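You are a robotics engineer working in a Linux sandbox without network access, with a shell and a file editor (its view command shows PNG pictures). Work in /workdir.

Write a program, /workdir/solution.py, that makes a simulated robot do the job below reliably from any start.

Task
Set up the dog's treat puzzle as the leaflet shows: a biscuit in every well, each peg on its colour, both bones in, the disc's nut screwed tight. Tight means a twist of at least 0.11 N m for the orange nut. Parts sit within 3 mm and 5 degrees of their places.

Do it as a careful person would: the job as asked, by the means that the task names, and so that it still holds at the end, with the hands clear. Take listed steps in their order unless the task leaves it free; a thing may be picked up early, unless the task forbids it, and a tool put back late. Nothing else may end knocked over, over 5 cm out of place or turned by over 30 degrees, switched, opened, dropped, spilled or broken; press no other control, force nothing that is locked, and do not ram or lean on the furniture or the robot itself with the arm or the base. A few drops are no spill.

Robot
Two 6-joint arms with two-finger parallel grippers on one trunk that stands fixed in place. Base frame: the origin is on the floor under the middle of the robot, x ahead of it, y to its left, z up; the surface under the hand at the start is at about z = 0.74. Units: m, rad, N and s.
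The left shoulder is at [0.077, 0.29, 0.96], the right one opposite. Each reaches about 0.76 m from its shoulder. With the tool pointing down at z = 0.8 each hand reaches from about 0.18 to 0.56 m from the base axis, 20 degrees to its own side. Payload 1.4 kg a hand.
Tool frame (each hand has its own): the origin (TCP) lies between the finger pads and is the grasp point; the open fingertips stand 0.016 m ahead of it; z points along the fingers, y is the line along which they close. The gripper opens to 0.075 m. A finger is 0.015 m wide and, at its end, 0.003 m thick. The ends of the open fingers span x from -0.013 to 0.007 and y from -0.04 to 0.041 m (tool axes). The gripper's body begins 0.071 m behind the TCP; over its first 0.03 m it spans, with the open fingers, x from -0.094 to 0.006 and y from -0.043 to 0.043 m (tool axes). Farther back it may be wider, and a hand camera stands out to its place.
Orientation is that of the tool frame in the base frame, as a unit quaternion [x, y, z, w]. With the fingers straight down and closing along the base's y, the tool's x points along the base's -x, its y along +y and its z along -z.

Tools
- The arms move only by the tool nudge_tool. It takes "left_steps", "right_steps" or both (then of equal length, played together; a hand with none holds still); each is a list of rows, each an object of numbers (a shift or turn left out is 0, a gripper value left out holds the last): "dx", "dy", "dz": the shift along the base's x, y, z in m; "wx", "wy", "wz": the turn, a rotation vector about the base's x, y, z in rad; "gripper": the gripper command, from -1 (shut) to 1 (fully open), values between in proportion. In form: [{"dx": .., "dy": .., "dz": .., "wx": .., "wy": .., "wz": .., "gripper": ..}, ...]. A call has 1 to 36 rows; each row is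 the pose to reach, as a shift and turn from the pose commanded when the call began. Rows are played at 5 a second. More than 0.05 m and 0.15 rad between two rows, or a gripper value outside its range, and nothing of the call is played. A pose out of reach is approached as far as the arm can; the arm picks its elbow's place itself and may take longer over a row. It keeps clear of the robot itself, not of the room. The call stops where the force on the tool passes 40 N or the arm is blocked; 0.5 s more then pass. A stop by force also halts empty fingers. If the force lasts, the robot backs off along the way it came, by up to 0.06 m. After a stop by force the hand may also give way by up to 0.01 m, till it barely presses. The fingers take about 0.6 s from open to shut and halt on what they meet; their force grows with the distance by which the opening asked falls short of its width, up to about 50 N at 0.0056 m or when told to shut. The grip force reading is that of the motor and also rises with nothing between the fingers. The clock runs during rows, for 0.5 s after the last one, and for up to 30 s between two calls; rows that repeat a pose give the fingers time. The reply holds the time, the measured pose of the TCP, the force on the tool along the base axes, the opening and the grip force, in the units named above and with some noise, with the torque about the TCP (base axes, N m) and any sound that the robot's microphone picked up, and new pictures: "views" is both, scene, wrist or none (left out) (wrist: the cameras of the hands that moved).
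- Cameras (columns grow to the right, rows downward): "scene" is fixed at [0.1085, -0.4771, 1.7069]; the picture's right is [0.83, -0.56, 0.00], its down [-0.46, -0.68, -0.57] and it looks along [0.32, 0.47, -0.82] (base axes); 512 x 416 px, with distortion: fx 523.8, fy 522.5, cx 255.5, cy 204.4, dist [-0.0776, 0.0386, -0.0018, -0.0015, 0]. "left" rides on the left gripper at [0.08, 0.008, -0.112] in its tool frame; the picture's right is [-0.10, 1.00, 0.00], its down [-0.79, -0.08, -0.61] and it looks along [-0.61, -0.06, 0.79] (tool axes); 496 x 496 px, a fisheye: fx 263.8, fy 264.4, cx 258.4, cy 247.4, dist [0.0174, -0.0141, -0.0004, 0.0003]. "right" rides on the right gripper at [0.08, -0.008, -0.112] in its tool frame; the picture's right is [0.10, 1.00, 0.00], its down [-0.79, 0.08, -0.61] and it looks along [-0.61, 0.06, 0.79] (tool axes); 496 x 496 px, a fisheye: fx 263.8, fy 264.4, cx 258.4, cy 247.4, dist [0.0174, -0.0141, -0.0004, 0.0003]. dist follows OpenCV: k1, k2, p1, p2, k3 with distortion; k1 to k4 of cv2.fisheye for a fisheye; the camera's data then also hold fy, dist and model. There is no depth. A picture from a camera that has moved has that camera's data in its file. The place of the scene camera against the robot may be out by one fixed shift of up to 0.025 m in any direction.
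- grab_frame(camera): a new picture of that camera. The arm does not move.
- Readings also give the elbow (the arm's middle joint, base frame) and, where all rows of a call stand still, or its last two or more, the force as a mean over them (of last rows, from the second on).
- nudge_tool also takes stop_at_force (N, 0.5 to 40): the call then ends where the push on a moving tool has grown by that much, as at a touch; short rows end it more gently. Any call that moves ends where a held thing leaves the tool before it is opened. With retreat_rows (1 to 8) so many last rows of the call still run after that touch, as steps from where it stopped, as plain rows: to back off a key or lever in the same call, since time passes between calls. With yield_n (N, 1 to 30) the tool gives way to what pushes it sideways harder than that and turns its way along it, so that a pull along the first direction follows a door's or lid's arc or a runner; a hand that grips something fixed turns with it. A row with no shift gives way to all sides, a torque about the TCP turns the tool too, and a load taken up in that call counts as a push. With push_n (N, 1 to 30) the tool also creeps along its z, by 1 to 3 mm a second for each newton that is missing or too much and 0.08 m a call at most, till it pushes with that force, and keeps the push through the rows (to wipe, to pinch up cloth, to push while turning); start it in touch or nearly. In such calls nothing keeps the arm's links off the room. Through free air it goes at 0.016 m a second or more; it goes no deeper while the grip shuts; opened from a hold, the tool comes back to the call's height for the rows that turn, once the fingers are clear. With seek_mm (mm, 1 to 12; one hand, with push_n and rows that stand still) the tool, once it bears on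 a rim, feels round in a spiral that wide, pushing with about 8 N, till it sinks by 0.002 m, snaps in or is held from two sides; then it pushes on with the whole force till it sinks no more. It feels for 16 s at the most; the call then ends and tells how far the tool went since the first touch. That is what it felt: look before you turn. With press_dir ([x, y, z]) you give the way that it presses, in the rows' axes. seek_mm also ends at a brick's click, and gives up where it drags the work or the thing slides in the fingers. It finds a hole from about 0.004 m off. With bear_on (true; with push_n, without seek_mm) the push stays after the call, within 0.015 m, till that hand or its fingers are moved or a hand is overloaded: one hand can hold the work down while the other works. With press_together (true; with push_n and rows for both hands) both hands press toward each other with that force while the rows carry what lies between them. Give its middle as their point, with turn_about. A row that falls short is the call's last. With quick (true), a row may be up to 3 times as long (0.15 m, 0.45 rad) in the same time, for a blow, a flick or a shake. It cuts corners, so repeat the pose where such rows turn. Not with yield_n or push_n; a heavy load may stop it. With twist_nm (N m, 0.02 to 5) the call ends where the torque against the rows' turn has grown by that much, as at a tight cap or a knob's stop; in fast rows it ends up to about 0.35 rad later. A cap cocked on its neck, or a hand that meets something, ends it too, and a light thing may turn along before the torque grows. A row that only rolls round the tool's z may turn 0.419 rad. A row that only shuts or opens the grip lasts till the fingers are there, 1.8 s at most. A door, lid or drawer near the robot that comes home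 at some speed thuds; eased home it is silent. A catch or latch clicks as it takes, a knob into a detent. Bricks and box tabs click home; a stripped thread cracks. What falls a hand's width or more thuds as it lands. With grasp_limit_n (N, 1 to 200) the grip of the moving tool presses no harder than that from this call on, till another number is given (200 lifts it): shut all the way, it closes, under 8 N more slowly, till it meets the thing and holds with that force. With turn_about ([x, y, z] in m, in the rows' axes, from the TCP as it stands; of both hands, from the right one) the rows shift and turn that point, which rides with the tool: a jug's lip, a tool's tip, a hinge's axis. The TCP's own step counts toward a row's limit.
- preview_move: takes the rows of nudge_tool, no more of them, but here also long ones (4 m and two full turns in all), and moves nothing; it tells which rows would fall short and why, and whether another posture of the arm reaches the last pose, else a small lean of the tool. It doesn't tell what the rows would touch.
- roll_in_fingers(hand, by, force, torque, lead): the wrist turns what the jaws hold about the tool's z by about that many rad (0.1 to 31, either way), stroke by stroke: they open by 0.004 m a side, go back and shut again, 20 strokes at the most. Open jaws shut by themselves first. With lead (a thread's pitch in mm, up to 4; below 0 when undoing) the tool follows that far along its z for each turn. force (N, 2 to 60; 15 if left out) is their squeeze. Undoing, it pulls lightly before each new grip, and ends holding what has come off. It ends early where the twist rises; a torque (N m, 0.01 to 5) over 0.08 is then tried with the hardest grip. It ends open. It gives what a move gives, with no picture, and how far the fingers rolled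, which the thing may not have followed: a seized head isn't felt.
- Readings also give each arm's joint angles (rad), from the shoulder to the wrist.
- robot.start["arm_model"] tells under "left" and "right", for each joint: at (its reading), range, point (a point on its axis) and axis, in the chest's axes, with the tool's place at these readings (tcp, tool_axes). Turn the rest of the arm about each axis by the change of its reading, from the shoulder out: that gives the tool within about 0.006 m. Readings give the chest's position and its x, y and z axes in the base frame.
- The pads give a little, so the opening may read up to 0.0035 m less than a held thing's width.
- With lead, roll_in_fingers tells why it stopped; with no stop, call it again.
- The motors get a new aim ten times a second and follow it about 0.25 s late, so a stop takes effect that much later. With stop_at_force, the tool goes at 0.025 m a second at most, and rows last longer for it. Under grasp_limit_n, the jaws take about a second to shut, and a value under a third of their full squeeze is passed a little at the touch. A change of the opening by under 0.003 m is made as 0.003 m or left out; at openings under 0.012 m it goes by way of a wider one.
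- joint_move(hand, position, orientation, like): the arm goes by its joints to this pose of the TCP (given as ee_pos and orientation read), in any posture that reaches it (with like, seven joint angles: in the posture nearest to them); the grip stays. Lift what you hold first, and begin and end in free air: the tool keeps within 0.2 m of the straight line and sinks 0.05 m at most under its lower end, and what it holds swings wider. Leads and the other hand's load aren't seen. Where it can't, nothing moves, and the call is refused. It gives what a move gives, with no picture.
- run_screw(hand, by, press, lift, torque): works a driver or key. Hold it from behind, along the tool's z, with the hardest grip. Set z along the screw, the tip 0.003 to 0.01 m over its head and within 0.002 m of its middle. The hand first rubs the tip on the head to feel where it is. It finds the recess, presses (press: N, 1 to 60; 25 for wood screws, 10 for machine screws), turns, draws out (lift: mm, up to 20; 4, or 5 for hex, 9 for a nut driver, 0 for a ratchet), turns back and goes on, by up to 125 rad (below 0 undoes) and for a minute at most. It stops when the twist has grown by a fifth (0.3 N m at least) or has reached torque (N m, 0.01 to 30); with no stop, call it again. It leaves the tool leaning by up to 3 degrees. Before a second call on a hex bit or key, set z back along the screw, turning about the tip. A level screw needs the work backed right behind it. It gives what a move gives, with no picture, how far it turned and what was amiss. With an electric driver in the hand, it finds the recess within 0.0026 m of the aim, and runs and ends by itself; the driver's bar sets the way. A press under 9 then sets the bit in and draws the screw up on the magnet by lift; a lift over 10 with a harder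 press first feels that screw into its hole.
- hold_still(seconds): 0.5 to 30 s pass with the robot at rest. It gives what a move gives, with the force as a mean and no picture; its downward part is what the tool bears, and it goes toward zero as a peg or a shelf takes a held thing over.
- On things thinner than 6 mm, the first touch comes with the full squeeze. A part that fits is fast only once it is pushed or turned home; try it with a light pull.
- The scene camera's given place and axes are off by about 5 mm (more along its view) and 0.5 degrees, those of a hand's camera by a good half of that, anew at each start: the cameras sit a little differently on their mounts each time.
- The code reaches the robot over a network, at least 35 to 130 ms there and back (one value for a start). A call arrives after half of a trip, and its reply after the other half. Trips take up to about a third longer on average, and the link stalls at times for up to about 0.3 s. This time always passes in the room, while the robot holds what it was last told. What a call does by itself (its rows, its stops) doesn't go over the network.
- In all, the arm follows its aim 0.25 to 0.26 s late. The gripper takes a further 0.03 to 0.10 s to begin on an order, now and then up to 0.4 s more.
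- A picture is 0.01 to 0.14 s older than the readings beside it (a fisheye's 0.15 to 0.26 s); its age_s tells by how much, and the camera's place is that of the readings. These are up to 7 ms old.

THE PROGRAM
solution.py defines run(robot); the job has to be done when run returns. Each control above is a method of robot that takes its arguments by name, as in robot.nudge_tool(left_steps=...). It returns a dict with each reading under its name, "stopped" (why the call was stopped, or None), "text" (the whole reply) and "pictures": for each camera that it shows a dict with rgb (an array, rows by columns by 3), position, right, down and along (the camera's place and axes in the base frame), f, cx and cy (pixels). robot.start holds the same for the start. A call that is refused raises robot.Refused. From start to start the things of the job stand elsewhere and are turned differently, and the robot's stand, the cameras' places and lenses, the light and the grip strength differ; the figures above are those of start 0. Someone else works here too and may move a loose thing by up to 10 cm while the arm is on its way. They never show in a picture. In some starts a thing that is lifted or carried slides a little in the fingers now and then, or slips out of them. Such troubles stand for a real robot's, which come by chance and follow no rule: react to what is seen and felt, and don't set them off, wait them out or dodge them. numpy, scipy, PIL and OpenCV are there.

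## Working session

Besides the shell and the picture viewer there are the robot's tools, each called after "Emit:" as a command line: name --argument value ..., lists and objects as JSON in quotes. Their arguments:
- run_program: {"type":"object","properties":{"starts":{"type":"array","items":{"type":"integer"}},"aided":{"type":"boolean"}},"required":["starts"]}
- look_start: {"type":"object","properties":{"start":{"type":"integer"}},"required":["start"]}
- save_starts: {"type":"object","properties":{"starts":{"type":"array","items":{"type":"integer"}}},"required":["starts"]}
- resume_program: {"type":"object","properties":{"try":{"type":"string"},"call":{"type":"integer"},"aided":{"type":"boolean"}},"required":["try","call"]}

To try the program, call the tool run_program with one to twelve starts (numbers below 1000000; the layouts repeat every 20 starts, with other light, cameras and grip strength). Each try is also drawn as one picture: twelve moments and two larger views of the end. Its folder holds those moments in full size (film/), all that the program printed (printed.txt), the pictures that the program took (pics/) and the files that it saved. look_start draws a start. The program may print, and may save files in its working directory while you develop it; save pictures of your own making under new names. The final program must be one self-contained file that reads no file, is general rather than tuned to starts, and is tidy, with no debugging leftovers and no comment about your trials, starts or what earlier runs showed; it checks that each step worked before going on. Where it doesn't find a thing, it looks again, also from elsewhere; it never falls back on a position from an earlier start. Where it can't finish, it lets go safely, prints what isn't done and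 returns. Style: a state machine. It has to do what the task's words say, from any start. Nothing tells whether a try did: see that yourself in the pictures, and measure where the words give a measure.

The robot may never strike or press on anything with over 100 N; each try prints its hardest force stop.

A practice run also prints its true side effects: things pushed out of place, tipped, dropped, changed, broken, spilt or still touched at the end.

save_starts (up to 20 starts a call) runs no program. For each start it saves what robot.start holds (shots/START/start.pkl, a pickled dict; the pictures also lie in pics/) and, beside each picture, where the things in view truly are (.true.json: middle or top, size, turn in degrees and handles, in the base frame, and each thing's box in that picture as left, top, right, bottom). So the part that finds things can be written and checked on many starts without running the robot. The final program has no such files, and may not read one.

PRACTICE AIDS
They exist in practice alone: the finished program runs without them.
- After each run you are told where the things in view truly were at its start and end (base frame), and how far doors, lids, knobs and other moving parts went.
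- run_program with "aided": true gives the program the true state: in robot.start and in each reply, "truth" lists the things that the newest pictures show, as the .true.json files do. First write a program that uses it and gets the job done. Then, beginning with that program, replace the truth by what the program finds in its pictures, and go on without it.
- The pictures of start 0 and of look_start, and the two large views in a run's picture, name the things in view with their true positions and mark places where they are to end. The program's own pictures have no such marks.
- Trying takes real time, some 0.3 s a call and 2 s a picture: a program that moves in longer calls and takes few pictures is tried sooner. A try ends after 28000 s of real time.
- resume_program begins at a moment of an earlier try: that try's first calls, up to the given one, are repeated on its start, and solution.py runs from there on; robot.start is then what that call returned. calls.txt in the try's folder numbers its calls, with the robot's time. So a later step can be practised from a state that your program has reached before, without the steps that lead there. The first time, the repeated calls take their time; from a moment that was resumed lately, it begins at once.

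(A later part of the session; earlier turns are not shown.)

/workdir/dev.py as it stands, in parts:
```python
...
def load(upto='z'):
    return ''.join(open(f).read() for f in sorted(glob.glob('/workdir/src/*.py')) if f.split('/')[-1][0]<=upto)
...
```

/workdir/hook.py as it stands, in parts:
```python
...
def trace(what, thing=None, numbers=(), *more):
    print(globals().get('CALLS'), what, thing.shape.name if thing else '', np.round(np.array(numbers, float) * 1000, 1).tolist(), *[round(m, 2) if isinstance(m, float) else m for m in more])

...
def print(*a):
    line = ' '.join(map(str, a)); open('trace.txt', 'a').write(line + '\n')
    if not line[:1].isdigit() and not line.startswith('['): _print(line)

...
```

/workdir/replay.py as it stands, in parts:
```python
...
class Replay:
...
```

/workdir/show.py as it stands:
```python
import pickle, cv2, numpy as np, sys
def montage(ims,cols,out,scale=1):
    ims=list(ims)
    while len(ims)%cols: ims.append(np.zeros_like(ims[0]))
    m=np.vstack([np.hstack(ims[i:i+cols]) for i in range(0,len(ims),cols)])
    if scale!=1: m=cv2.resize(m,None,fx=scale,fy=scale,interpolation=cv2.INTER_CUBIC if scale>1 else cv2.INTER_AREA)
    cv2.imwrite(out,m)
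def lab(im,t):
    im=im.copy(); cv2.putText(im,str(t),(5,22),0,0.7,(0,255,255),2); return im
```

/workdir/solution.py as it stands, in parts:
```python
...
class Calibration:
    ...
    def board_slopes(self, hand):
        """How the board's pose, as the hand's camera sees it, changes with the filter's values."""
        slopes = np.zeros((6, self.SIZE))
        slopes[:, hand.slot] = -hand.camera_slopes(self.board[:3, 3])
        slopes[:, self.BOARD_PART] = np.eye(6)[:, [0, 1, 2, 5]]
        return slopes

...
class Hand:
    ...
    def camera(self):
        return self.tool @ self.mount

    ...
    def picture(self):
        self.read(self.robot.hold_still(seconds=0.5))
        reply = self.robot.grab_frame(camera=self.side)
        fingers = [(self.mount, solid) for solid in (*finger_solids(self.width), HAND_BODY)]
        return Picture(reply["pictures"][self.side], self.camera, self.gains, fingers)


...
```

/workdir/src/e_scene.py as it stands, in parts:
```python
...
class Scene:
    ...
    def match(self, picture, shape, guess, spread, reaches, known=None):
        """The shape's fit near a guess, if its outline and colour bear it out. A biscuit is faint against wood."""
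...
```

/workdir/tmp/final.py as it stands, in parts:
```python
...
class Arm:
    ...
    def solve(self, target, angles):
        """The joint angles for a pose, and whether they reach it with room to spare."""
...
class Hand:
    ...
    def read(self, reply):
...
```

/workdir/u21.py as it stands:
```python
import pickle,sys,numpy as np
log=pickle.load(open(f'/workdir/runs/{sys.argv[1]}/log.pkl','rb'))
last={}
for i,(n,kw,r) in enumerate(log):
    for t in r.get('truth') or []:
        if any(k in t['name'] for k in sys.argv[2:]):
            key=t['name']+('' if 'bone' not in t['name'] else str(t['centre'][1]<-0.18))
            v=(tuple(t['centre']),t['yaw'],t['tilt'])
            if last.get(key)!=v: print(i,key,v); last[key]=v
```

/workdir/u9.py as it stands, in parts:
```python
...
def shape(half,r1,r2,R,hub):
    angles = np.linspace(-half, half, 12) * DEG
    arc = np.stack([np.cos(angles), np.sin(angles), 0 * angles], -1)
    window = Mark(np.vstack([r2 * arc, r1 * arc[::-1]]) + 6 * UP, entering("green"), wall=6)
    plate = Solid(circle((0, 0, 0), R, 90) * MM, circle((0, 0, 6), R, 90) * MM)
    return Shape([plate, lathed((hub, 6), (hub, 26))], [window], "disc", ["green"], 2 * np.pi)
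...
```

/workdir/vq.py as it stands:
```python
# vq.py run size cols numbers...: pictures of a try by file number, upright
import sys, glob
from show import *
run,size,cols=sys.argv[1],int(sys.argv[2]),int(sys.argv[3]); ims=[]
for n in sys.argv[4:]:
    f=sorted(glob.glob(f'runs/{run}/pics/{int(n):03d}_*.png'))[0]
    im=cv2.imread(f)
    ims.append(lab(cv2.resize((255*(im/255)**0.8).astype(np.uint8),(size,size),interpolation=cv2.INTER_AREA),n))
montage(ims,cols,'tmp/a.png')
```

View /workdir/tmp/a.png

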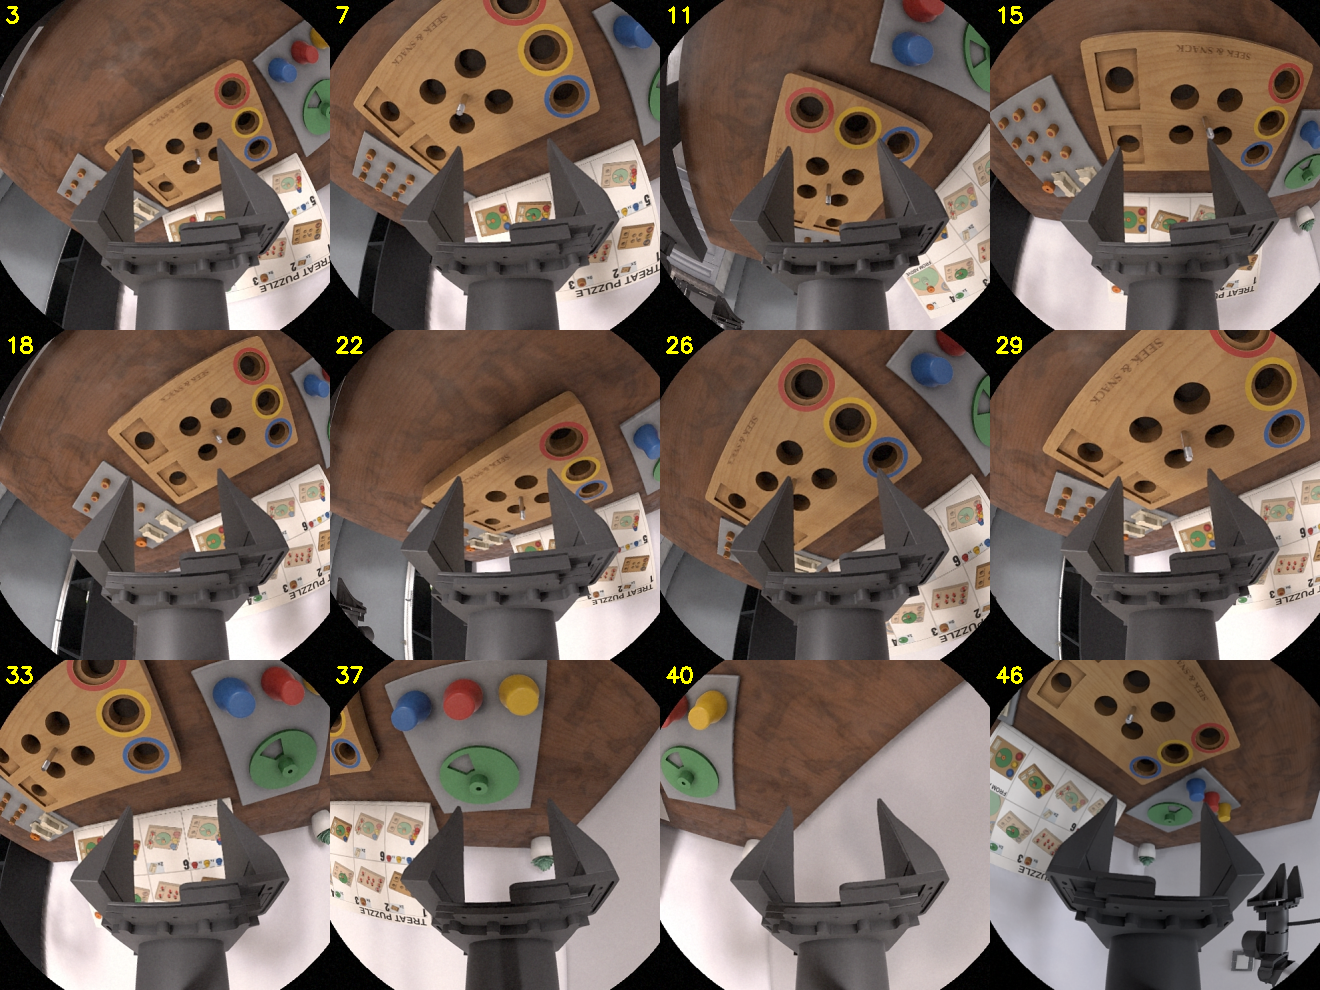

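```bash
cd /workdir && python3 vq.py 032_start39 330 4 144 148 153 163 166 173 178 181 190 198 213 216; sed -n 110,200p runs/032_start39/calls.txt | tr '\n' ';'; for n in 163 166 173 178 181 190 198 213 216 219 223; do echo $n $(cut -c1-120 runs/032_start39/pics/${n}_*.json); done
```

```text
110 166.1 s nudge_tool;111 167.5 s nudge_tool;112 168.6 s hold_still;113 168.6 s grab_frame;114 170.6 s nudge_tool;115 171.6 s nudge_tool;116 173.4 s nudge_tool;117 175.3 s nudge_tool;118 176.3 s hold_still;119 176.5 s grab_frame;120 211.1 s nudge_tool;121 212.2 s hold_still;122 212.2 s grab_frame;123 213.8 s nudge_tool;124 215.0 s nudge_tool;125 216.6 s nudge_tool;126 217.6 s hold_still;127 217.7 s grab_frame;128 219.0 s nudge_tool;129 220.2 s nudge_tool;130 221.4 s nudge_tool;131 222.6 s nudge_tool;132 223.8 s nudge_tool;133 226.5 s nudge_tool;134 228.1 s nudge_tool;135 229.2 s hold_still;136 229.3 s grab_frame;137 233.2 s nudge_tool;138 234.3 s hold_still;139 234.3 s grab_frame;140 236.5 s nudge_tool;141 238.3 s nudge_tool;142 239.4 s nudge_tool;143 241.2 s nudge_tool;144 242.3 s hold_still;145 242.4 s grab_frame;146 247.5 s nudge_tool;147 252.4 s nudge_tool;148 253.5 s hold_still;149 253.6 s grab_frame;150 255.4 s nudge_tool;151 256.5 s hold_still;152 256.6 s grab_frame;153 257.9 s nudge_tool;154 259.3 s nudge_tool;155 260.5 s nudge_tool;156 261.6 s nudge_tool;157 262.8 s nudge_tool;158 264.0 s nudge_tool;159 265.1 s hold_still;160 265.1 s grab_frame;161 266.4 s nudge_tool;162 267.6 s nudge_tool;163 268.8 s nudge_tool;164 270.0 s nudge_tool;165 271.2 s nudge_tool;166 272.4 s nudge_tool;167 273.4 s hold_still;168 273.5 s grab_frame;169 274.8 s nudge_tool;170 276.0 s nudge_tool;171 277.2 s nudge_tool;172 278.4 s nudge_tool;173 279.5 s nudge_tool;174 280.7 s nudge_tool;175 284.1 s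 nudge_tool;176 285.1 s nudge_tool;177 286.3 s nudge_tool;178 288.1 s nudge_tool;179 290.5 s nudge_tool;180 291.5 s hold_still;181 291.6 s grab_frame;182 294.7 s nudge_tool;183 295.7 s hold_still;184 295.8 s grab_frame;185 300.7 s nudge_tool;186 301.7 s hold_still;187 301.8 s grab_frame;188 307.6 s nudge_tool;189 308.7 s hold_still;190 308.8 s grab_frame;191 310.7 s nudge_tool;192 312.1 s nudge_tool;193 313.3 s nudge_tool;194 314.5 s nudge_tool;195 315.6 s nudge_tool;196 316.8 s nudge_tool;197 318.4 s nudge_tool;198 319.5 s hold_still;199 319.6 s grab_frame;200 320.9 s nudge_tool;163 {"position": [0.3528, -0.2573, 0.8896], "right": [-0.1901, 0.9818, -0.0062], "down": [0.6501, 0.1307, 0.7485], "along":
166 {"position": [0.2575, -0.1158, 0.8768], "right": [-0.7059, 0.7083, -0.0036], "down": [0.4529, 0.4553, 0.7666], "along":
173 {"position": [0.2554, -0.1111, 0.9113], "right": [-0.7148, 0.6992, 0.0132], "down": [0.4534, 0.449, 0.77], "along": [0.5
178 {"position": [0.2241, -0.0284, 0.8821], "right": [0.2758, 0.9607, -0.0313], "down": [0.5848, -0.1419, 0.7987], "along":
181 {"position": [0.2237, -0.0294, 0.869], "right": [0.2771, 0.9603, -0.0305], "down": [0.5846, -0.1433, 0.7985], "along": [
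190 {"position": [0.2245, -0.0307, 0.8679], "right": [0.2742, 0.9616, -0.0168], "down": [0.589, -0.1541, 0.7933], "along": [
198 {"position": [0.2251, -0.029, 0.8684], "right": [0.2748, 0.9611, -0.0288], "down": [0.5917, -0.1455, 0.7929], "along": [
213 {"position": [0.2759, 0.0288, 0.9818], "right": [0.8124, 0.5809, 0.0513], "down": [0.3335, -0.535, 0.7761], "along": [0.
216 {"position": [0.2267, -0.0438, 0.9539], "right": [0.092, 0.9958, 0.0015], "down": [0.5612, -0.053, 0.826], "along": [0.8
219 {"position": [0.3577, 0.0509, 0.9635], "right": [0.963, -0.2525, 0.0942], "down": [-0.2236, -0.5535, 0.8023], "along": [
223 {"position": [0.2254, -0.0626, 0.8751], "right": [-0.0804, 0.9966, -0.0171], "down": [0.5979, 0.062, 0.7992], "along": [
```

View /workdir/tmp/a.png

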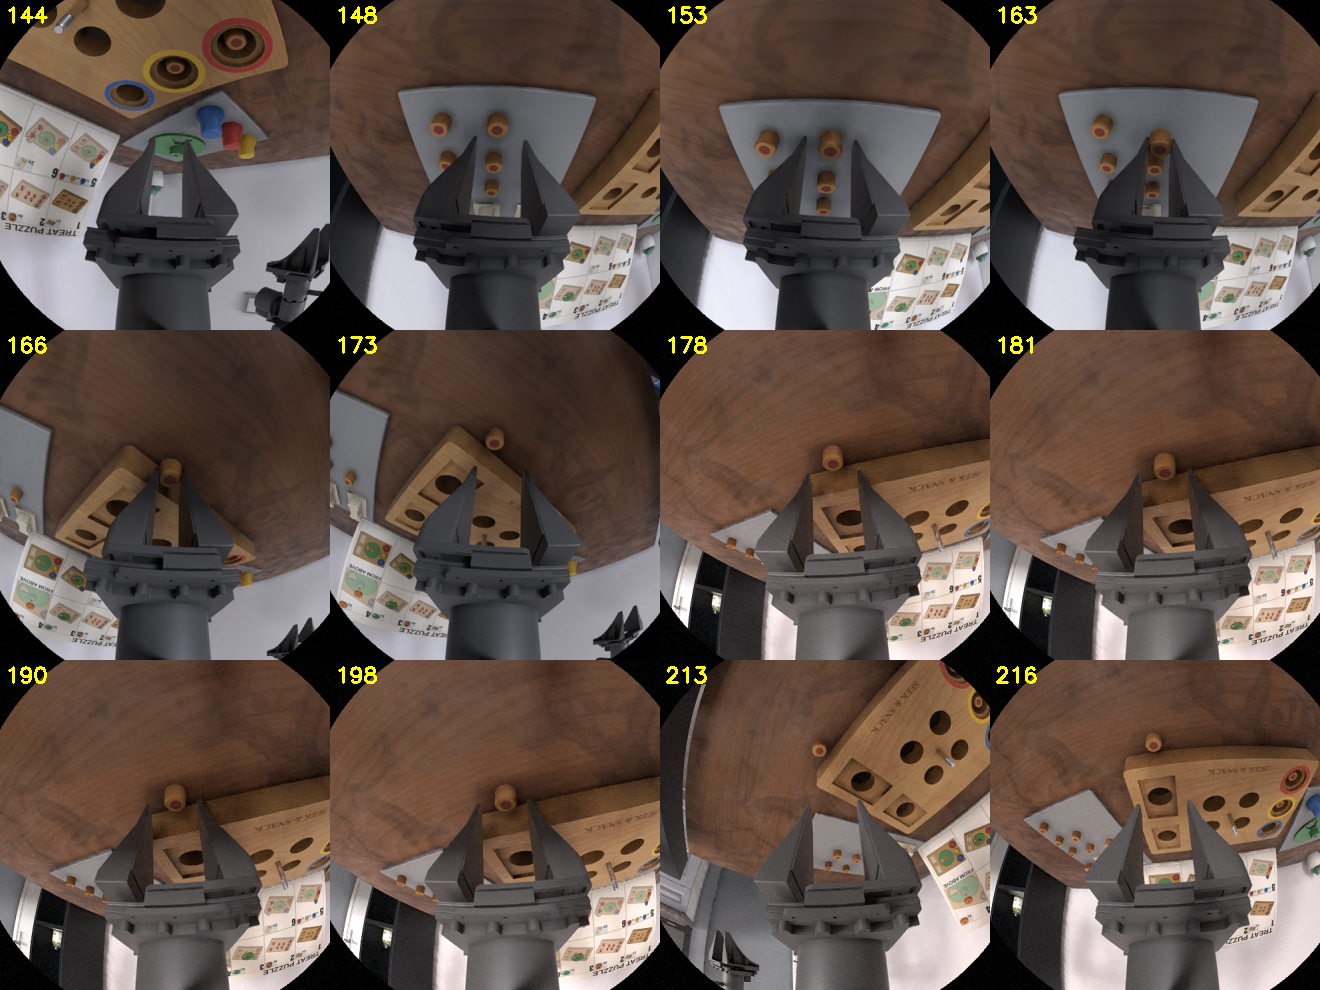

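```bash
cd /workdir && cat mkstate.py; ls; ls shots | head -30; cat ed.py; cat x7.py | head -40
```

```text
# mkstate.py run call: replays a try up to a call and writes tmp/state_<run>_<call>.py with restore(robot) -> Job
import sys,os,pickle,base64,zlib
from replay import *
import numpy as np
run,call=sys.argv[1],int(sys.argv[2])
os.makedirs('/workdir/tmp/w',exist_ok=True)
g={'__name__':'s'}; exec(compile(open(f'/workdir/runs/{run}/solution.py').read(),'solution.py','exec'),g)
g['trace']=lambda *a:None; g['print']=lambda *a:None
R=Replay(run,call); R.env=g
job=g['Job'](R)
try: job.run()
except End as e: print('END',e)
sc=job.scene
start={k:v for k,v in R.start.items() if k!='pictures'}
start['pictures']={k:{a:b for a,b in v.items() if a!='rgb'} for k,v in R.start['pictures'].items()}
hands=[w.hand for w in job.workers]
st=dict(start=start,values=sc.calibration.values,cov=sc.calibration.covariance,wells=job.empty_wells,worker=job.workers.index(job.worker),
  hands=[{k:getattr(h,k) for k in ('angles','slack','gains','reading','width','command','lag')} for h in hands],
  things=[(t.shape.name,t.local,None if t.carrier is None else 'board' if t.carrier is sc else hands.index(t.carrier)) for t in sc.things])
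open(f'/workdir/tmp/state_{run}_{call}.py','w').write('''

def restore(robot):
    import pickle, base64, zlib
    st = pickle.loads(zlib.decompress(base64.b64decode(%r)))
    robot.start = st['start']
    job = Job(robot); sc = job.scene
    sc.calibration.values, sc.calibration.covariance = st['values'], st['cov']
    job.empty_wells, job.worker = st['wells'], job.workers[st['worker']]
    for w, h in zip(job.workers, st['hands']): vars(w.hand).update(h)
    shapes = {s.name: s for s in (BISCUIT, NUT, DISC, BONE, *PEGS.values())}
    for n, local, c in st['things']:
        t = Thing(shapes[n], local); t.carrier = None if c is None else sc if c == 'board' else job.workers[c].hand
        sc.things.append(t)
    return job
''' % base64.b64encode(zlib.compress(pickle.dumps(st))).decode())
bak
cam.py
dev.py
ds.py
ed.py
edge.py
errm.py
errm2.py
fing.py
fr.py
fr2.py
fr3.py
geo1.py
geo2.py
hook.py
kin.py
lg.py
mk.sh
mk_final.py
mkstate.py
ov.py
pics
pics.py
replay.py
rp.py
runs
shots
show.py
shp.py
snap.py
solution.py
src
start0
t1.py
t10.py
t11.py
t12.py
t13.py
t14.py
t15.py
t16.py
t17.py
t18.py
t2.py
t3.py
t4.py
t5.py
t6.py
t7.py
t8.py
t9.py
tmp
trace.txt
u1.py
u10.py
u11.py
u12.py
u13.py
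u14.py
u15.py
u16.py
u17.py
u18.py
u19.py
u2.py
u20.py
u21.py
u3.py
u4.py
u5.py
u6.py
u7.py
u8.py
u9.py
vp.py
vq.py
vw.py
x1.py
x2.py
x3.py
x4.py
x5.py
x6.py
x7.py
0
1
10
11
12
13
14
15
16
17
18
19
2
3
4
5
6
7
8
9
def sub(f,a,b,n=1):
    f='/workdir/'+f; s=open(f).read(); assert a in s,(f,a); open(f,'w').write(s.replace(a,b,n))
def between(f,a,b,new):
    f='/workdir/'+f; s=open(f).read(); i=s.index(a); j=s.index(b,i) if b else len(s); open(f,'w').write(s[:i]+new+s[j:])

def run(robot):
    job = Job(robot)
    job.empty_wells = []
    sign = 1 if robot.start['left_ft_force'][0] > 0 else -1
    align = job.align
    def off():
        globals()['DISC_YAW'] = (-90 + 9 * sign) * DEG
        try: return align()
        finally: globals()['DISC_YAW'] = -90 * DEG
    job.steps[State.ALIGN] = off
    job.steps[State.TIGHTEN] = lambda: State.TRIM
    job.steps[State.INSPECT] = lambda: State.CLEAR
    job.run()
```

```bash
cd /workdir && cat > top.py <<'EOF'
# top.py starts...: the scene picture laid flat on the table
import sys, pickle, cv2, numpy as np
from show import montage, lab
ims=[]
for s in sys.argv[1:]:
    st=pickle.load(open(f'shots/{s}/start.pkl','rb')); p=st['pictures']['scene']
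    xs=np.arange(0.95,0.0,-0.003); ys=np.arange(0.65,-0.65,-0.003)
    P=np.stack(np.meshgrid(xs,ys,[0.74],indexing='ij'),-1)[:,:,0]
    R=np.array([p['right'],p['down'],p['along']]); Q=(P-np.array(p['position']))@R.T
    K=np.array([[p['f'],0,p['cx']],[0,p['fy'],p['cy']],[0,0,1]])
    uv,_=cv2.projectPoints(Q.reshape(-1,3),np.zeros(3),np.zeros(3),K,np.array(p['dist'],float)); uv=uv.reshape(*P.shape[:2],2).astype(np.float32)
    im=cv2.remap(np.ascontiguousarray(p['rgb'][...,::-1]),uv[...,0],uv[...,1],cv2.INTER_LINEAR)
    im=(255*(im/255)**0.7).astype(np.uint8)
    for x in (0.2,0.3,0.7): r=int((0.95-x)/0.003); im[r,::3]=(0,255,0)
    im[::3,int(0.65/0.003)]=(0,255,0)
    ims.append(lab(im,s))
montage(ims,3,'tmp/a.png')
EOF
python3 top.py 0 1 2 3 4 5 6 7 8
```

```text
(no output)
```

View /workdir/tmp/a.png

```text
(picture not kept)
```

```bash
cd /workdir && cat replay.py && ls runs | tail -40 | tr '\n' ' ' && python3 - <<'EOF'
import glob,re,ast,numpy as np
rows=[]
for f in sorted(glob.glob('/workdir/runs/0[23][0-9]_start*/trace.txt')):
    L=open(f).read().split('\n')
    for i,l in enumerate(L):
        m=re.match(r'(\d+) settle  (\[.*\]) (\d+)',l)
        if m:
            v=np.array(ast.literal_eval(m[2])); rows.append((np.linalg.norm(v[:3]),f.split('/')[-2],m[1],v[:3],L[i+1][:60]))
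d=np.array([r[0] for r in rows]); print(len(d),np.percentile(d,[50,90,99,99.9]))
for r in sorted(rows,key=lambda r:-r[0])[:30]: print(round(r[0],1),*r[1:])
EOF
```

```text
import pickle, glob, cv2
class End(BaseException): pass
class Replay:
    class Refused(Exception): pass
    def __init__(s,run,stop=None):
        s.log=pickle.load(open(f'/workdir/runs/{run}/log.pkl','rb')); s.i=0; s.stop=stop; s.env=None
        files={c:sorted(glob.glob(f'/workdir/runs/{run}/pics/*_{c}.png'),key=lambda f:int(f.split('/')[-1].split('_')[0])) for c in('left','right','scene')}
        for n,kw,r in s.log:
            for c,v in (r.get('pictures') or {}).items(): v['file']=files[c].pop(0)
        s.start=s.get(0)
    def get(s,i):
        r=dict(s.log[i][2])
        if r.get('pictures'): r['pictures']={c:dict(v,rgb=cv2.imread(v['file'])[:,:,::-1].copy()) for c,v in r['pictures'].items()}
        return r
    def __getattr__(s,name):
        def call(**kw):
            s.i+=1
            if s.i>=len(s.log) or (s.stop and s.i>s.stop): raise End('end')
            if s.log[s.i][0]!=name: raise End(f'diverged at {s.i}: {name} vs {s.log[s.i][0]}')
            if 'refused' in s.log[s.i][2]: raise s.Refused(s.log[s.i][2]['refused'])
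            r=s.get(s.i)
            if s.env is not None:
                s.env['CALLS']=s.i+1; s.env['LAST']=r
                if r.get('truth'): s.env['TRUTH']=r['truth']
            return r
        return call
026_start17 026_start18 026_start19 027_start0 027_start18 027_start19 028_start17 028_start18 028_start19 028_start20 028_start21 028_start22 029_start12 029_start17 029_start3 029_start8 030_start14 030_start5 030_start8 031_start23 031_start24 031_start25 031_start26 031_start27 031_start28 031_start29 031_start30 032_start31 032_start32 032_start33 032_start34 032_start35 032_start36 032_start37 032_start38 032_start39 032_start40 032_start41 032_start42 033_start39 3484 [ 1.67630546  3.03331417  5.44983777 13.13009189]
27.9 029_start8 1241 [21.6 15.4  8.7] Setback at the disc set straight: out of reach
23.2 029_start8 1202 [20.8 10.3  1. ] 1210 settle  [16.3, 8.1, -4.2, 4.0, 0.7, 2.2] 5
19.6 029_start8 1263 [16.7 10.1  1.7] Setback at the disc set straight: out of reach
18.7 029_start8 1210 [16.3  8.1 -4.2] 1211 width disc's rim [0.3]
7.2 029_start12 680 [-1.7  1.6 -6.8] 682 take nut [-2.0, 1.8, -6.5, 12.6, 3.2, -1.2] 0.61
6.3 024_start16 446 [-1.2  1.3 -6. ] 449 take disc [-2.2, 1.2, -6.7, 3.6, 16.6, 5.4] 0.8
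6.2 027_start19 725 [1.7 0.8 5.9] 728 take nut [-2.3, 0.2, -7.2, 1.2, -0.2, -8.5] 0.92
6.2 029_start12 688 [-1.   0.3 -6.1] 689 width nut [32.5]
6.1 020_start5 998 [-0.8  1.5  5.9] 1001 take bone [-0.8, -0.3, -5.3, -4.6, 3.8, -3.7] 0.8
6.1 030_start5 135 [1.8 0.7 5.8] 138 take nut [-1.6, -0.6, -4.5, 2.4, 1.9, 1.6] 0.94
6.1 023_start10 458 [-1.8 -0.6 -5.8] 461 take nut [-2.1, 0.1, -7.9, 3.5, 11.8, -0.1] 0.87
6.0 029_start8 474 [-1.2 -0.4  5.9] 477 take biscuit [-3.0, -0.5, -1.3, 5.6, 7.3, 5.0] 0.99
6.0 031_start24 318 [1.6 0.4 5.8] 321 take biscuit [-3.2, 0.7, -3.7, 0.6, 10.4, 0.8] 0.99
6.0 029_start8 670 [1.2 0.1 5.9] 673 take nut [0.0, -0.5, 0.8, -8.7, -4.7, -0.9] 0.88
6.0 029_start8 1073 [-0.5 -0.1 -6. ] 1076 take bone [1.1, 1.6, -4.2, 11.0, -3.8, 5.7] 0.96
6.0 027_start0 650 [-1.8 -0.6 -5.7] 653 take disc [-3.5, 0.4, -8.0, 5.2, 15.6, -7.8] 0.85
6.0 021_start8 643 [-1.8 -0.1 -5.7] 646 take blue peg [-1.3, -0.1, -2.2, -11.7, 22.6, -14.8] 0.9
5.9 031_start26 99 [-1.3  0.2 -5.8] 102 take biscuit [-1.9, 0.4, -2.6, -8.3, 5.2, 0.8] 0.94
5.9 029_start3 73 [-1.2 -1.1  5.7] 76 take biscuit [-1.0, -0.9, -8.2, 3.8, -2.0, 3.7] 0.87
5.9 029_start12 672 [-1.5  0.5 -5.7] 674 take nut [-2.2, 2.1, -7.0, -4.4, 9.1, 1.2] 0.63
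5.9 031_start28 201 [0.5 1.5 5.7] 204 take biscuit [-0.5, -0.5, 1.8, -1.7, -2.0, -3.4] 0.92
5.9 021_start8 294 [-0.  -0.3  5.9] 297 take biscuit [-1.5, -0.4, 3.7, 6.0, 4.6, -3.8] 0.97
5.8 023_start9 431 [1.2 0.4 5.7] 434 take nut [-1.3, -0.4, -1.1, 5.9, -6.2, -1.9] 0.82
5.8 029_start3 751 [ 1.  -1.2  5.6] 754 take nut [1.0, -0.2, 2.4, -1.9, -6.3, -1.5] 0.91
5.8 029_start17 499 [ 1.2 -0.8  5.6] 502 take disc [-0.1, -1.1, -1.5, 3.7, 5.5, -2.0] 0.95
5.8 020_start6 840 [-1.1 -1.4 -5.5] 843 take bone [-1.2, -1.3, -7.5, -1.2, 6.1, -1.0] 0.98
5.8 031_start23 73 [-1.3 -1.1  5.5] 76 take biscuit [-0.2, 0.1, -5.8, 6.7, -1.0, 5.4] 0.88
5.7 021_start8 468 [1.  0.8 5.6] 471 take nut [-0.6, 0.3, -5.8, -2.0, 4.2, 1.6] 0.9
5.7 026_start18 1052 [ 1.8 -0.7  5.4] 1055 take bone [0.5, -1.3, -3.1, 2.5, -1.6, 3.3] 0.99
5.7 021_start8 408 [ 0.8 -0.9  5.6] 411 take disc [-2.9, -0.9, -5.0, 0.3, 12.3, 0.8] 0.95
```

```bash
cd /workdir && for n in 003 007 029 033; do cut -c1-100 runs/032_start39/pics/${n}_left.json; cut -c1-100 runs/033_start39/pics/${n}_left.json; done; sed -n 20,28p runs/033_start39/calls.txt; grep -v -e settle -e width -e state runs/033_start39/trace.txt | grep -c Setback; python3 u21.py 033_start39 2>&1 | head -20
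```

```text
{"position": [0.3459, 0.147, 1.0541], "right": [0.5617, 0.8274, -0.0018], "down": [0.6251, -0.423, 0
{"position": [0.346, 0.1475, 1.0538], "right": [0.565, 0.8251, -0.0028], "down": [0.6249, -0.4257, 0
{"position": [0.3976, 0.1461, 0.9723], "right": [0.499, 0.8663, 0.0219], "down": [0.5362, -0.3285, 0
{"position": [0.3987, 0.1464, 0.9719], "right": [0.4979, 0.8669, 0.0213], "down": [0.536, -0.327, 0.
{"position": [0.3449, 0.1089, 0.9318], "right": [0.6123, 0.7901, 0.0296], "down": [0.3705, -0.3199, 
{"position": [0.3909, 0.2416, 0.9646], "right": [0.2544, 0.9659, 0.0469], "down": [0.4265, -0.1556, 
20 29.1 s hold_still
21 29.2 s grab_frame
22 31.4 s nudge_tool
23 32.4 s hold_still
24 32.5 s grab_frame
25 34.8 s nudge_tool
26 35.9 s hold_still
27 35.9 s grab_frame
28 39.0 s nudge_tool
0cut: runs/033_start39/pics/029_left.json: No such file or directory
cut: runs/033_start39/pics/033_left.json: No such file or directory
```

```bash
cd /workdir && mkdir -p tmp/w && cat > v1.py <<'EOF'
# v1.py run: innovations of the base's sights
import sys,os,pickle
from replay import *
import numpy as np
run=sys.argv[1]; os.chdir('/workdir/tmp/w')
g={'__name__':'s'}; exec(compile(open(f'/workdir/runs/{run}/solution.py').read(),'solution.py','exec'),g)
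g['trace']=lambda *a:None; g['print']=lambda *a:None
R=Replay(run); R.env=g; rows=[]
C=g['Calibration']; old=C.see_board
def new(self,hand,fit):
    seen=g['inverse'](fit.picture.camera)@fit.pose
    miss=g['step_to'](self.board,hand.camera@seen); H=self.board_slopes(hand)
    S=H@self.covariance@H.T+np.linalg.inv(fit.information+1e-3*np.eye(6))+np.diag(np.square([2e-4]*3+[1e-3]*3))
    rows.append((R.i,hand.side,miss,S,fit.share,fit.count))
    old(self,hand,fit)
C.see_board=new
try: g['Job'](R).run()
except End as e: print('END',e)
pickle.dump(rows,open(f'/workdir/tmp/inn_{run}.pkl','wb')); print(run,len(rows))
EOF
export OMP_NUM_THREADS=1 OPENBLAS_NUM_THREADS=1; time (printf '%s\n' 031_start23 031_start25 031_start27 033_start39 | xargs -P2 -n1 python3 v1.py)
```

```text
031_start23 144
031_start25 182
033_start39 148
031_start27 145
real	6m50.730s
user	12m57.082s
sys	0m2.374s
```

```bash
cd /workdir && cat > v2.py <<'EOF'
import pickle,glob,numpy as np
np.set_printoptions(precision=1,suppress=True,linewidth=160)
rows=[(f[-13:-4],*r) for f in sorted(glob.glob('tmp/inn_*.pkl')) for r in pickle.load(open(f,'rb'))]
M=np.array([np.sqrt(r[3]@np.linalg.solve(r[4],r[3])) for r in rows]); print(len(M),np.percentile(M,[50,90,99,100]))
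for k in np.argsort(-M)[:14]:
    r=rows[k]; print(r[0],r[1],r[2],round(M[k],1),r[3]*1000,np.sqrt(np.diag(r[4]))*1000,round(r[5],2),r[6])
print('largest shifts')
late=[k for k,r in enumerate(rows) if r[1]>66]
for k in sorted(late,key=lambda k:-np.linalg.norm(rows[k][3][:2]))[:12]:
    r=rows[k]; print(r[0],r[1],r[2],round(M[k],1),r[3]*1000,np.sqrt(np.diag(r[4]))*1000,round(r[5],2),r[6])
print('sigma xy',np.percentile([np.sqrt(np.diag(rows[k][4]))[:2].max()*1000 for k in late],[5,50,95]))
print('counts',np.percentile([r[6] for r in rows],[1,5,25,50]),'share',np.percentile([r[5] for r in rows],[1,5,25,50]))
EOF
python3 v2.py
```

```text
619 [1.4 2.6 4.1 7.9]
3_start39 658 left 7.9 [ 2.2 -0.2  2.8 -2.  -8.9  5.4] [0.6 0.5 0.5 1.7 2.1 1.8] 0.96 284
1_start25 242 left 6.9 [ 4.8 -3.4  1.8 -2.3 -4.5 -1.8] [1.  0.7 0.8 1.8 2.5 1.8] 0.96 863
3_start39 734 left 5.5 [-0.7  0.6 -1.3  5.8 -0.1  0.7] [0.4 0.4 0.4 1.7 2.1 1.5] 0.94 326
3_start39 767 right 4.6 [ 0.6  0.6 -0.2  4.  -5.1 -1.5] [0.5 0.4 0.4 1.9 2.  1.7] 0.86 223
3_start39 199 right 4.2 [ 0.1 -1.   0.3 -6.5  0.7 -8.6] [1.2 0.6 0.9 3.4 4.1 2.3] 0.88 117
1_start27 760 right 4.1 [ 1.5 -0.7 -0.9 -2.2  1.2 -7.8] [0.9 0.8 0.7 2.1 2.5 2.2] 0.95 247
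1_start25 886 right 4.1 [ 0.9 -1.   0.4 -0.1 -3.7 -3.4] [0.5 0.4 0.5 1.8 1.8 1.8] 0.82 230
1_start25 641 left 3.8 [-1.5  0.4  0.5  2.6  3.9 -5.2] [0.6 0.5 0.6 1.9 2.4 2.1] 0.98 189
1_start27 714 left 3.8 [-1.8 -1.2  0.1  3.8  1.5 -5.7] [1.  0.8 0.9 2.9 2.8 2.7] 0.96 179
1_start25 791 right 3.8 [-0.6 -0.1  0.4  4.4  9.5 18.2] [1.5 1.6 1.2 4.  4.2 6. ] 0.9 103
1_start23 680 left 3.8 [ 1.  -0.1 -1.   1.5 -4.8  1.1] [0.5 0.4 0.4 1.5 2.  1.5] 0.95 395
1_start23 744 left 3.7 [ 0.2  0.5  0.4  4.5 -4.5  4.2] [0.8 0.7 0.7 1.9 2.2 1.9] 0.93 375
1_start25 763 left 3.7 [ 0.4 -0.7  1.1 -5.9 -3.4  0.2] [0.8 0.6 0.7 2.7 2.5 2.6] 0.95 171
3_start39 143 right 3.7 [ 1.7 -1.3 -1.7 -2.1 -5.8 -7.4] [1.4 1.  1.2 6.  4.6 2.3] 0.94 105
largest shifts
1_start23 705 left 2.1 [ -6.6   4.6   4.3 -10.6  11.4 -22.6] [ 7.   4.9  3.1 11.1 11.4 18.4] 0.9 61
1_start23 84 left 3.0 [-7.5 -0.2  4.3 -0.1  1.7 -5.5] [ 9.9  7.5  1.5  2.3  3.  15. ] 0.91 533
1_start25 242 left 6.9 [ 4.8 -3.4  1.8 -2.3 -4.5 -1.8] [1.  0.7 0.8 1.8 2.5 1.8] 0.96 863
1_start25 86 left 2.3 [-3.8 -0.4  3.3  0.3  1.5 -0.7] [ 9.9  7.4  1.5  2.3  2.9 14.9] 0.9 537
1_start27 757 right 2.9 [-2.1 -2.   1.1  1.   5.2 10.6] [1.1 1.3 0.9 2.7 3.2 4.5] 0.91 134
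1_start27 83 left 3.5 [ 2.  -2.   5.1  1.3  0.7 -7.3] [ 9.9  7.5  1.5  2.3  3.  14.9] 0.92 566
1_start25 122 left 2.9 [ 2.5  0.8  2.9 -0.7 -6.2 -0.4] [2.  1.3 1.3 3.9 3.3 4.5] 0.96 110
1_start23 766 right 2.6 [-1.4 -2.1  1.2  0.9  4.   9.1] [1.  1.3 0.9 2.7 3.2 4.7] 0.91 134
3_start39 143 right 3.7 [ 1.7 -1.3 -1.7 -2.1 -5.8 -7.4] [1.4 1.  1.2 6.  4.6 2.3] 0.94 105
3_start39 658 left 7.9 [ 2.2 -0.2  2.8 -2.  -8.9  5.4] [0.6 0.5 0.5 1.7 2.1 1.8] 0.96 284
1_start27 714 left 3.8 [-1.8 -1.2  0.1  3.8  1.5 -5.7] [1.  0.8 0.9 2.9 2.8 2.7] 0.96 179
1_start25 96 left 2.4 [ 2.1 -0.4  1.1 -0.3  3.1 -0.2] [1.3 0.9 1.  2.  2.7 2.3] 0.96 617
sigma xy [0.4 0.9 2.3]
counts [ 65.2  96.8 204.  417. ] share [0.8 0.8 0.9 0.9]
```

```bash
cd /workdir && cat > v3.py <<'EOF'
# v3.py run: dumps the state before each look
import sys,os,pickle
from replay import *
import numpy as np
run=sys.argv[1]; os.chdir('/workdir/tmp/w')
g={'__name__':'s'}; exec(compile(open(f'/workdir/runs/{run}/solution.py').read(),'solution.py','exec'),g)
g['trace']=lambda *a:None; g['print']=lambda *a:None
R=Replay(run); R.env=g; rows=[]
H=g['Hand']; old=H.picture
job=None
def new(self):
    p=old(self); sc=job.scene; hands=[w.hand for w in job.workers]
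    f=sys._getframe(1); names=[]
    while f and len(names)<7: names.append(f.f_code.co_name); f=f.f_back
    rows.append(dict(call=R.i,side=self.side,values=sc.calibration.values.copy(),cov=sc.calibration.covariance.copy(),by=[n for n in names if not n.startswith('_') and n not in('look','<genexpr>')],
      hands=[{k:np.copy(getattr(h,k)) if k!='width' else h.width for k in ('angles','slack','gains','reading','width','command','lag')} for h in hands],
      things=[(t.shape.name,t.local,None if t.carrier is None else 'board' if t.carrier is sc else hands.index(t.carrier)) for t in sc.things]))
    return p
H.picture=new
job=g['Job'](R)
try: job.run()
except End as e: print('END',e)
pickle.dump(rows,open(f'/workdir/tmp/looks_{run}.pkl','wb')); print(run,len(rows))
EOF
export OMP_NUM_THREADS=1 OPENBLAS_NUM_THREADS=1; time (printf '%s\n' 031_start25 033_start39 | xargs -P2 -n1 python3 v3.py); cat mk_final.py
```

```text
033_start39 176
031_start25 222
"""Builds the final solution.py: the sources without the development lines."""
import glob, re, sys
text = ''.join(open(f).read() for f in sorted(glob.glob('/workdir/src/*.py')))
lines = [l for l in text.split('\n') if not re.match(r'\s*(trace\(|picture\.board_fit =|thing\.fit =|self\.fit =)', l)]
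text = '\n'.join(lines)
out = sys.argv[1] if len(sys.argv) > 1 else '/workdir/solution.py'
open(out, 'w').write(text)
exec(compile(text, out, 'exec'), {})
for n, l in enumerate(lines, 1):
    if len(l) > 120: print('long', n, len(l), l.strip()[:70])
# names that are defined but never used
import ast, collections
tree = ast.parse(text)
used = collections.Counter()
for node in ast.walk(tree):
    if isinstance(node, ast.Name) and isinstance(node.ctx, ast.Load): used[node.id] += 1
    if isinstance(node, ast.Attribute) and isinstance(node.ctx, ast.Load): used[node.attr] += 1
for node in ast.walk(tree):
    if isinstance(node, (ast.FunctionDef, ast.ClassDef)) and not used[node.name] and not node.name.startswith('__'): print('unused def', node.name, node.lineno)
    if isinstance(node, ast.Attribute) and isinstance(node.ctx, ast.Store) and not used[node.attr]: print('unused attr', node.attr, node.lineno)
for node in tree.body:
    if isinstance(node, ast.Assign):
        for t in ast.walk(node):
            if isinstance(t, ast.Name) and isinstance(t.ctx, ast.Store) and not used[t.id]: print('unused global', t.id)
for fn in ast.walk(tree):
    if isinstance(fn, ast.FunctionDef):
        loads = {n.id for n in ast.walk(fn) if isinstance(n, ast.Name) and isinstance(n.ctx, ast.Load)}
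        names = {n.id for n in ast.walk(fn) if isinstance(n, ast.Name) and isinstance(n.ctx, ast.Store)} | {a.arg for a in fn.args.args}
        for name in names - loads - {'_', 'self'}: print('unused local', fn.name, name)
print(len(lines), 'lines')
real	3m23.386s
user	6m2.429s
sys	0m0.871s
```

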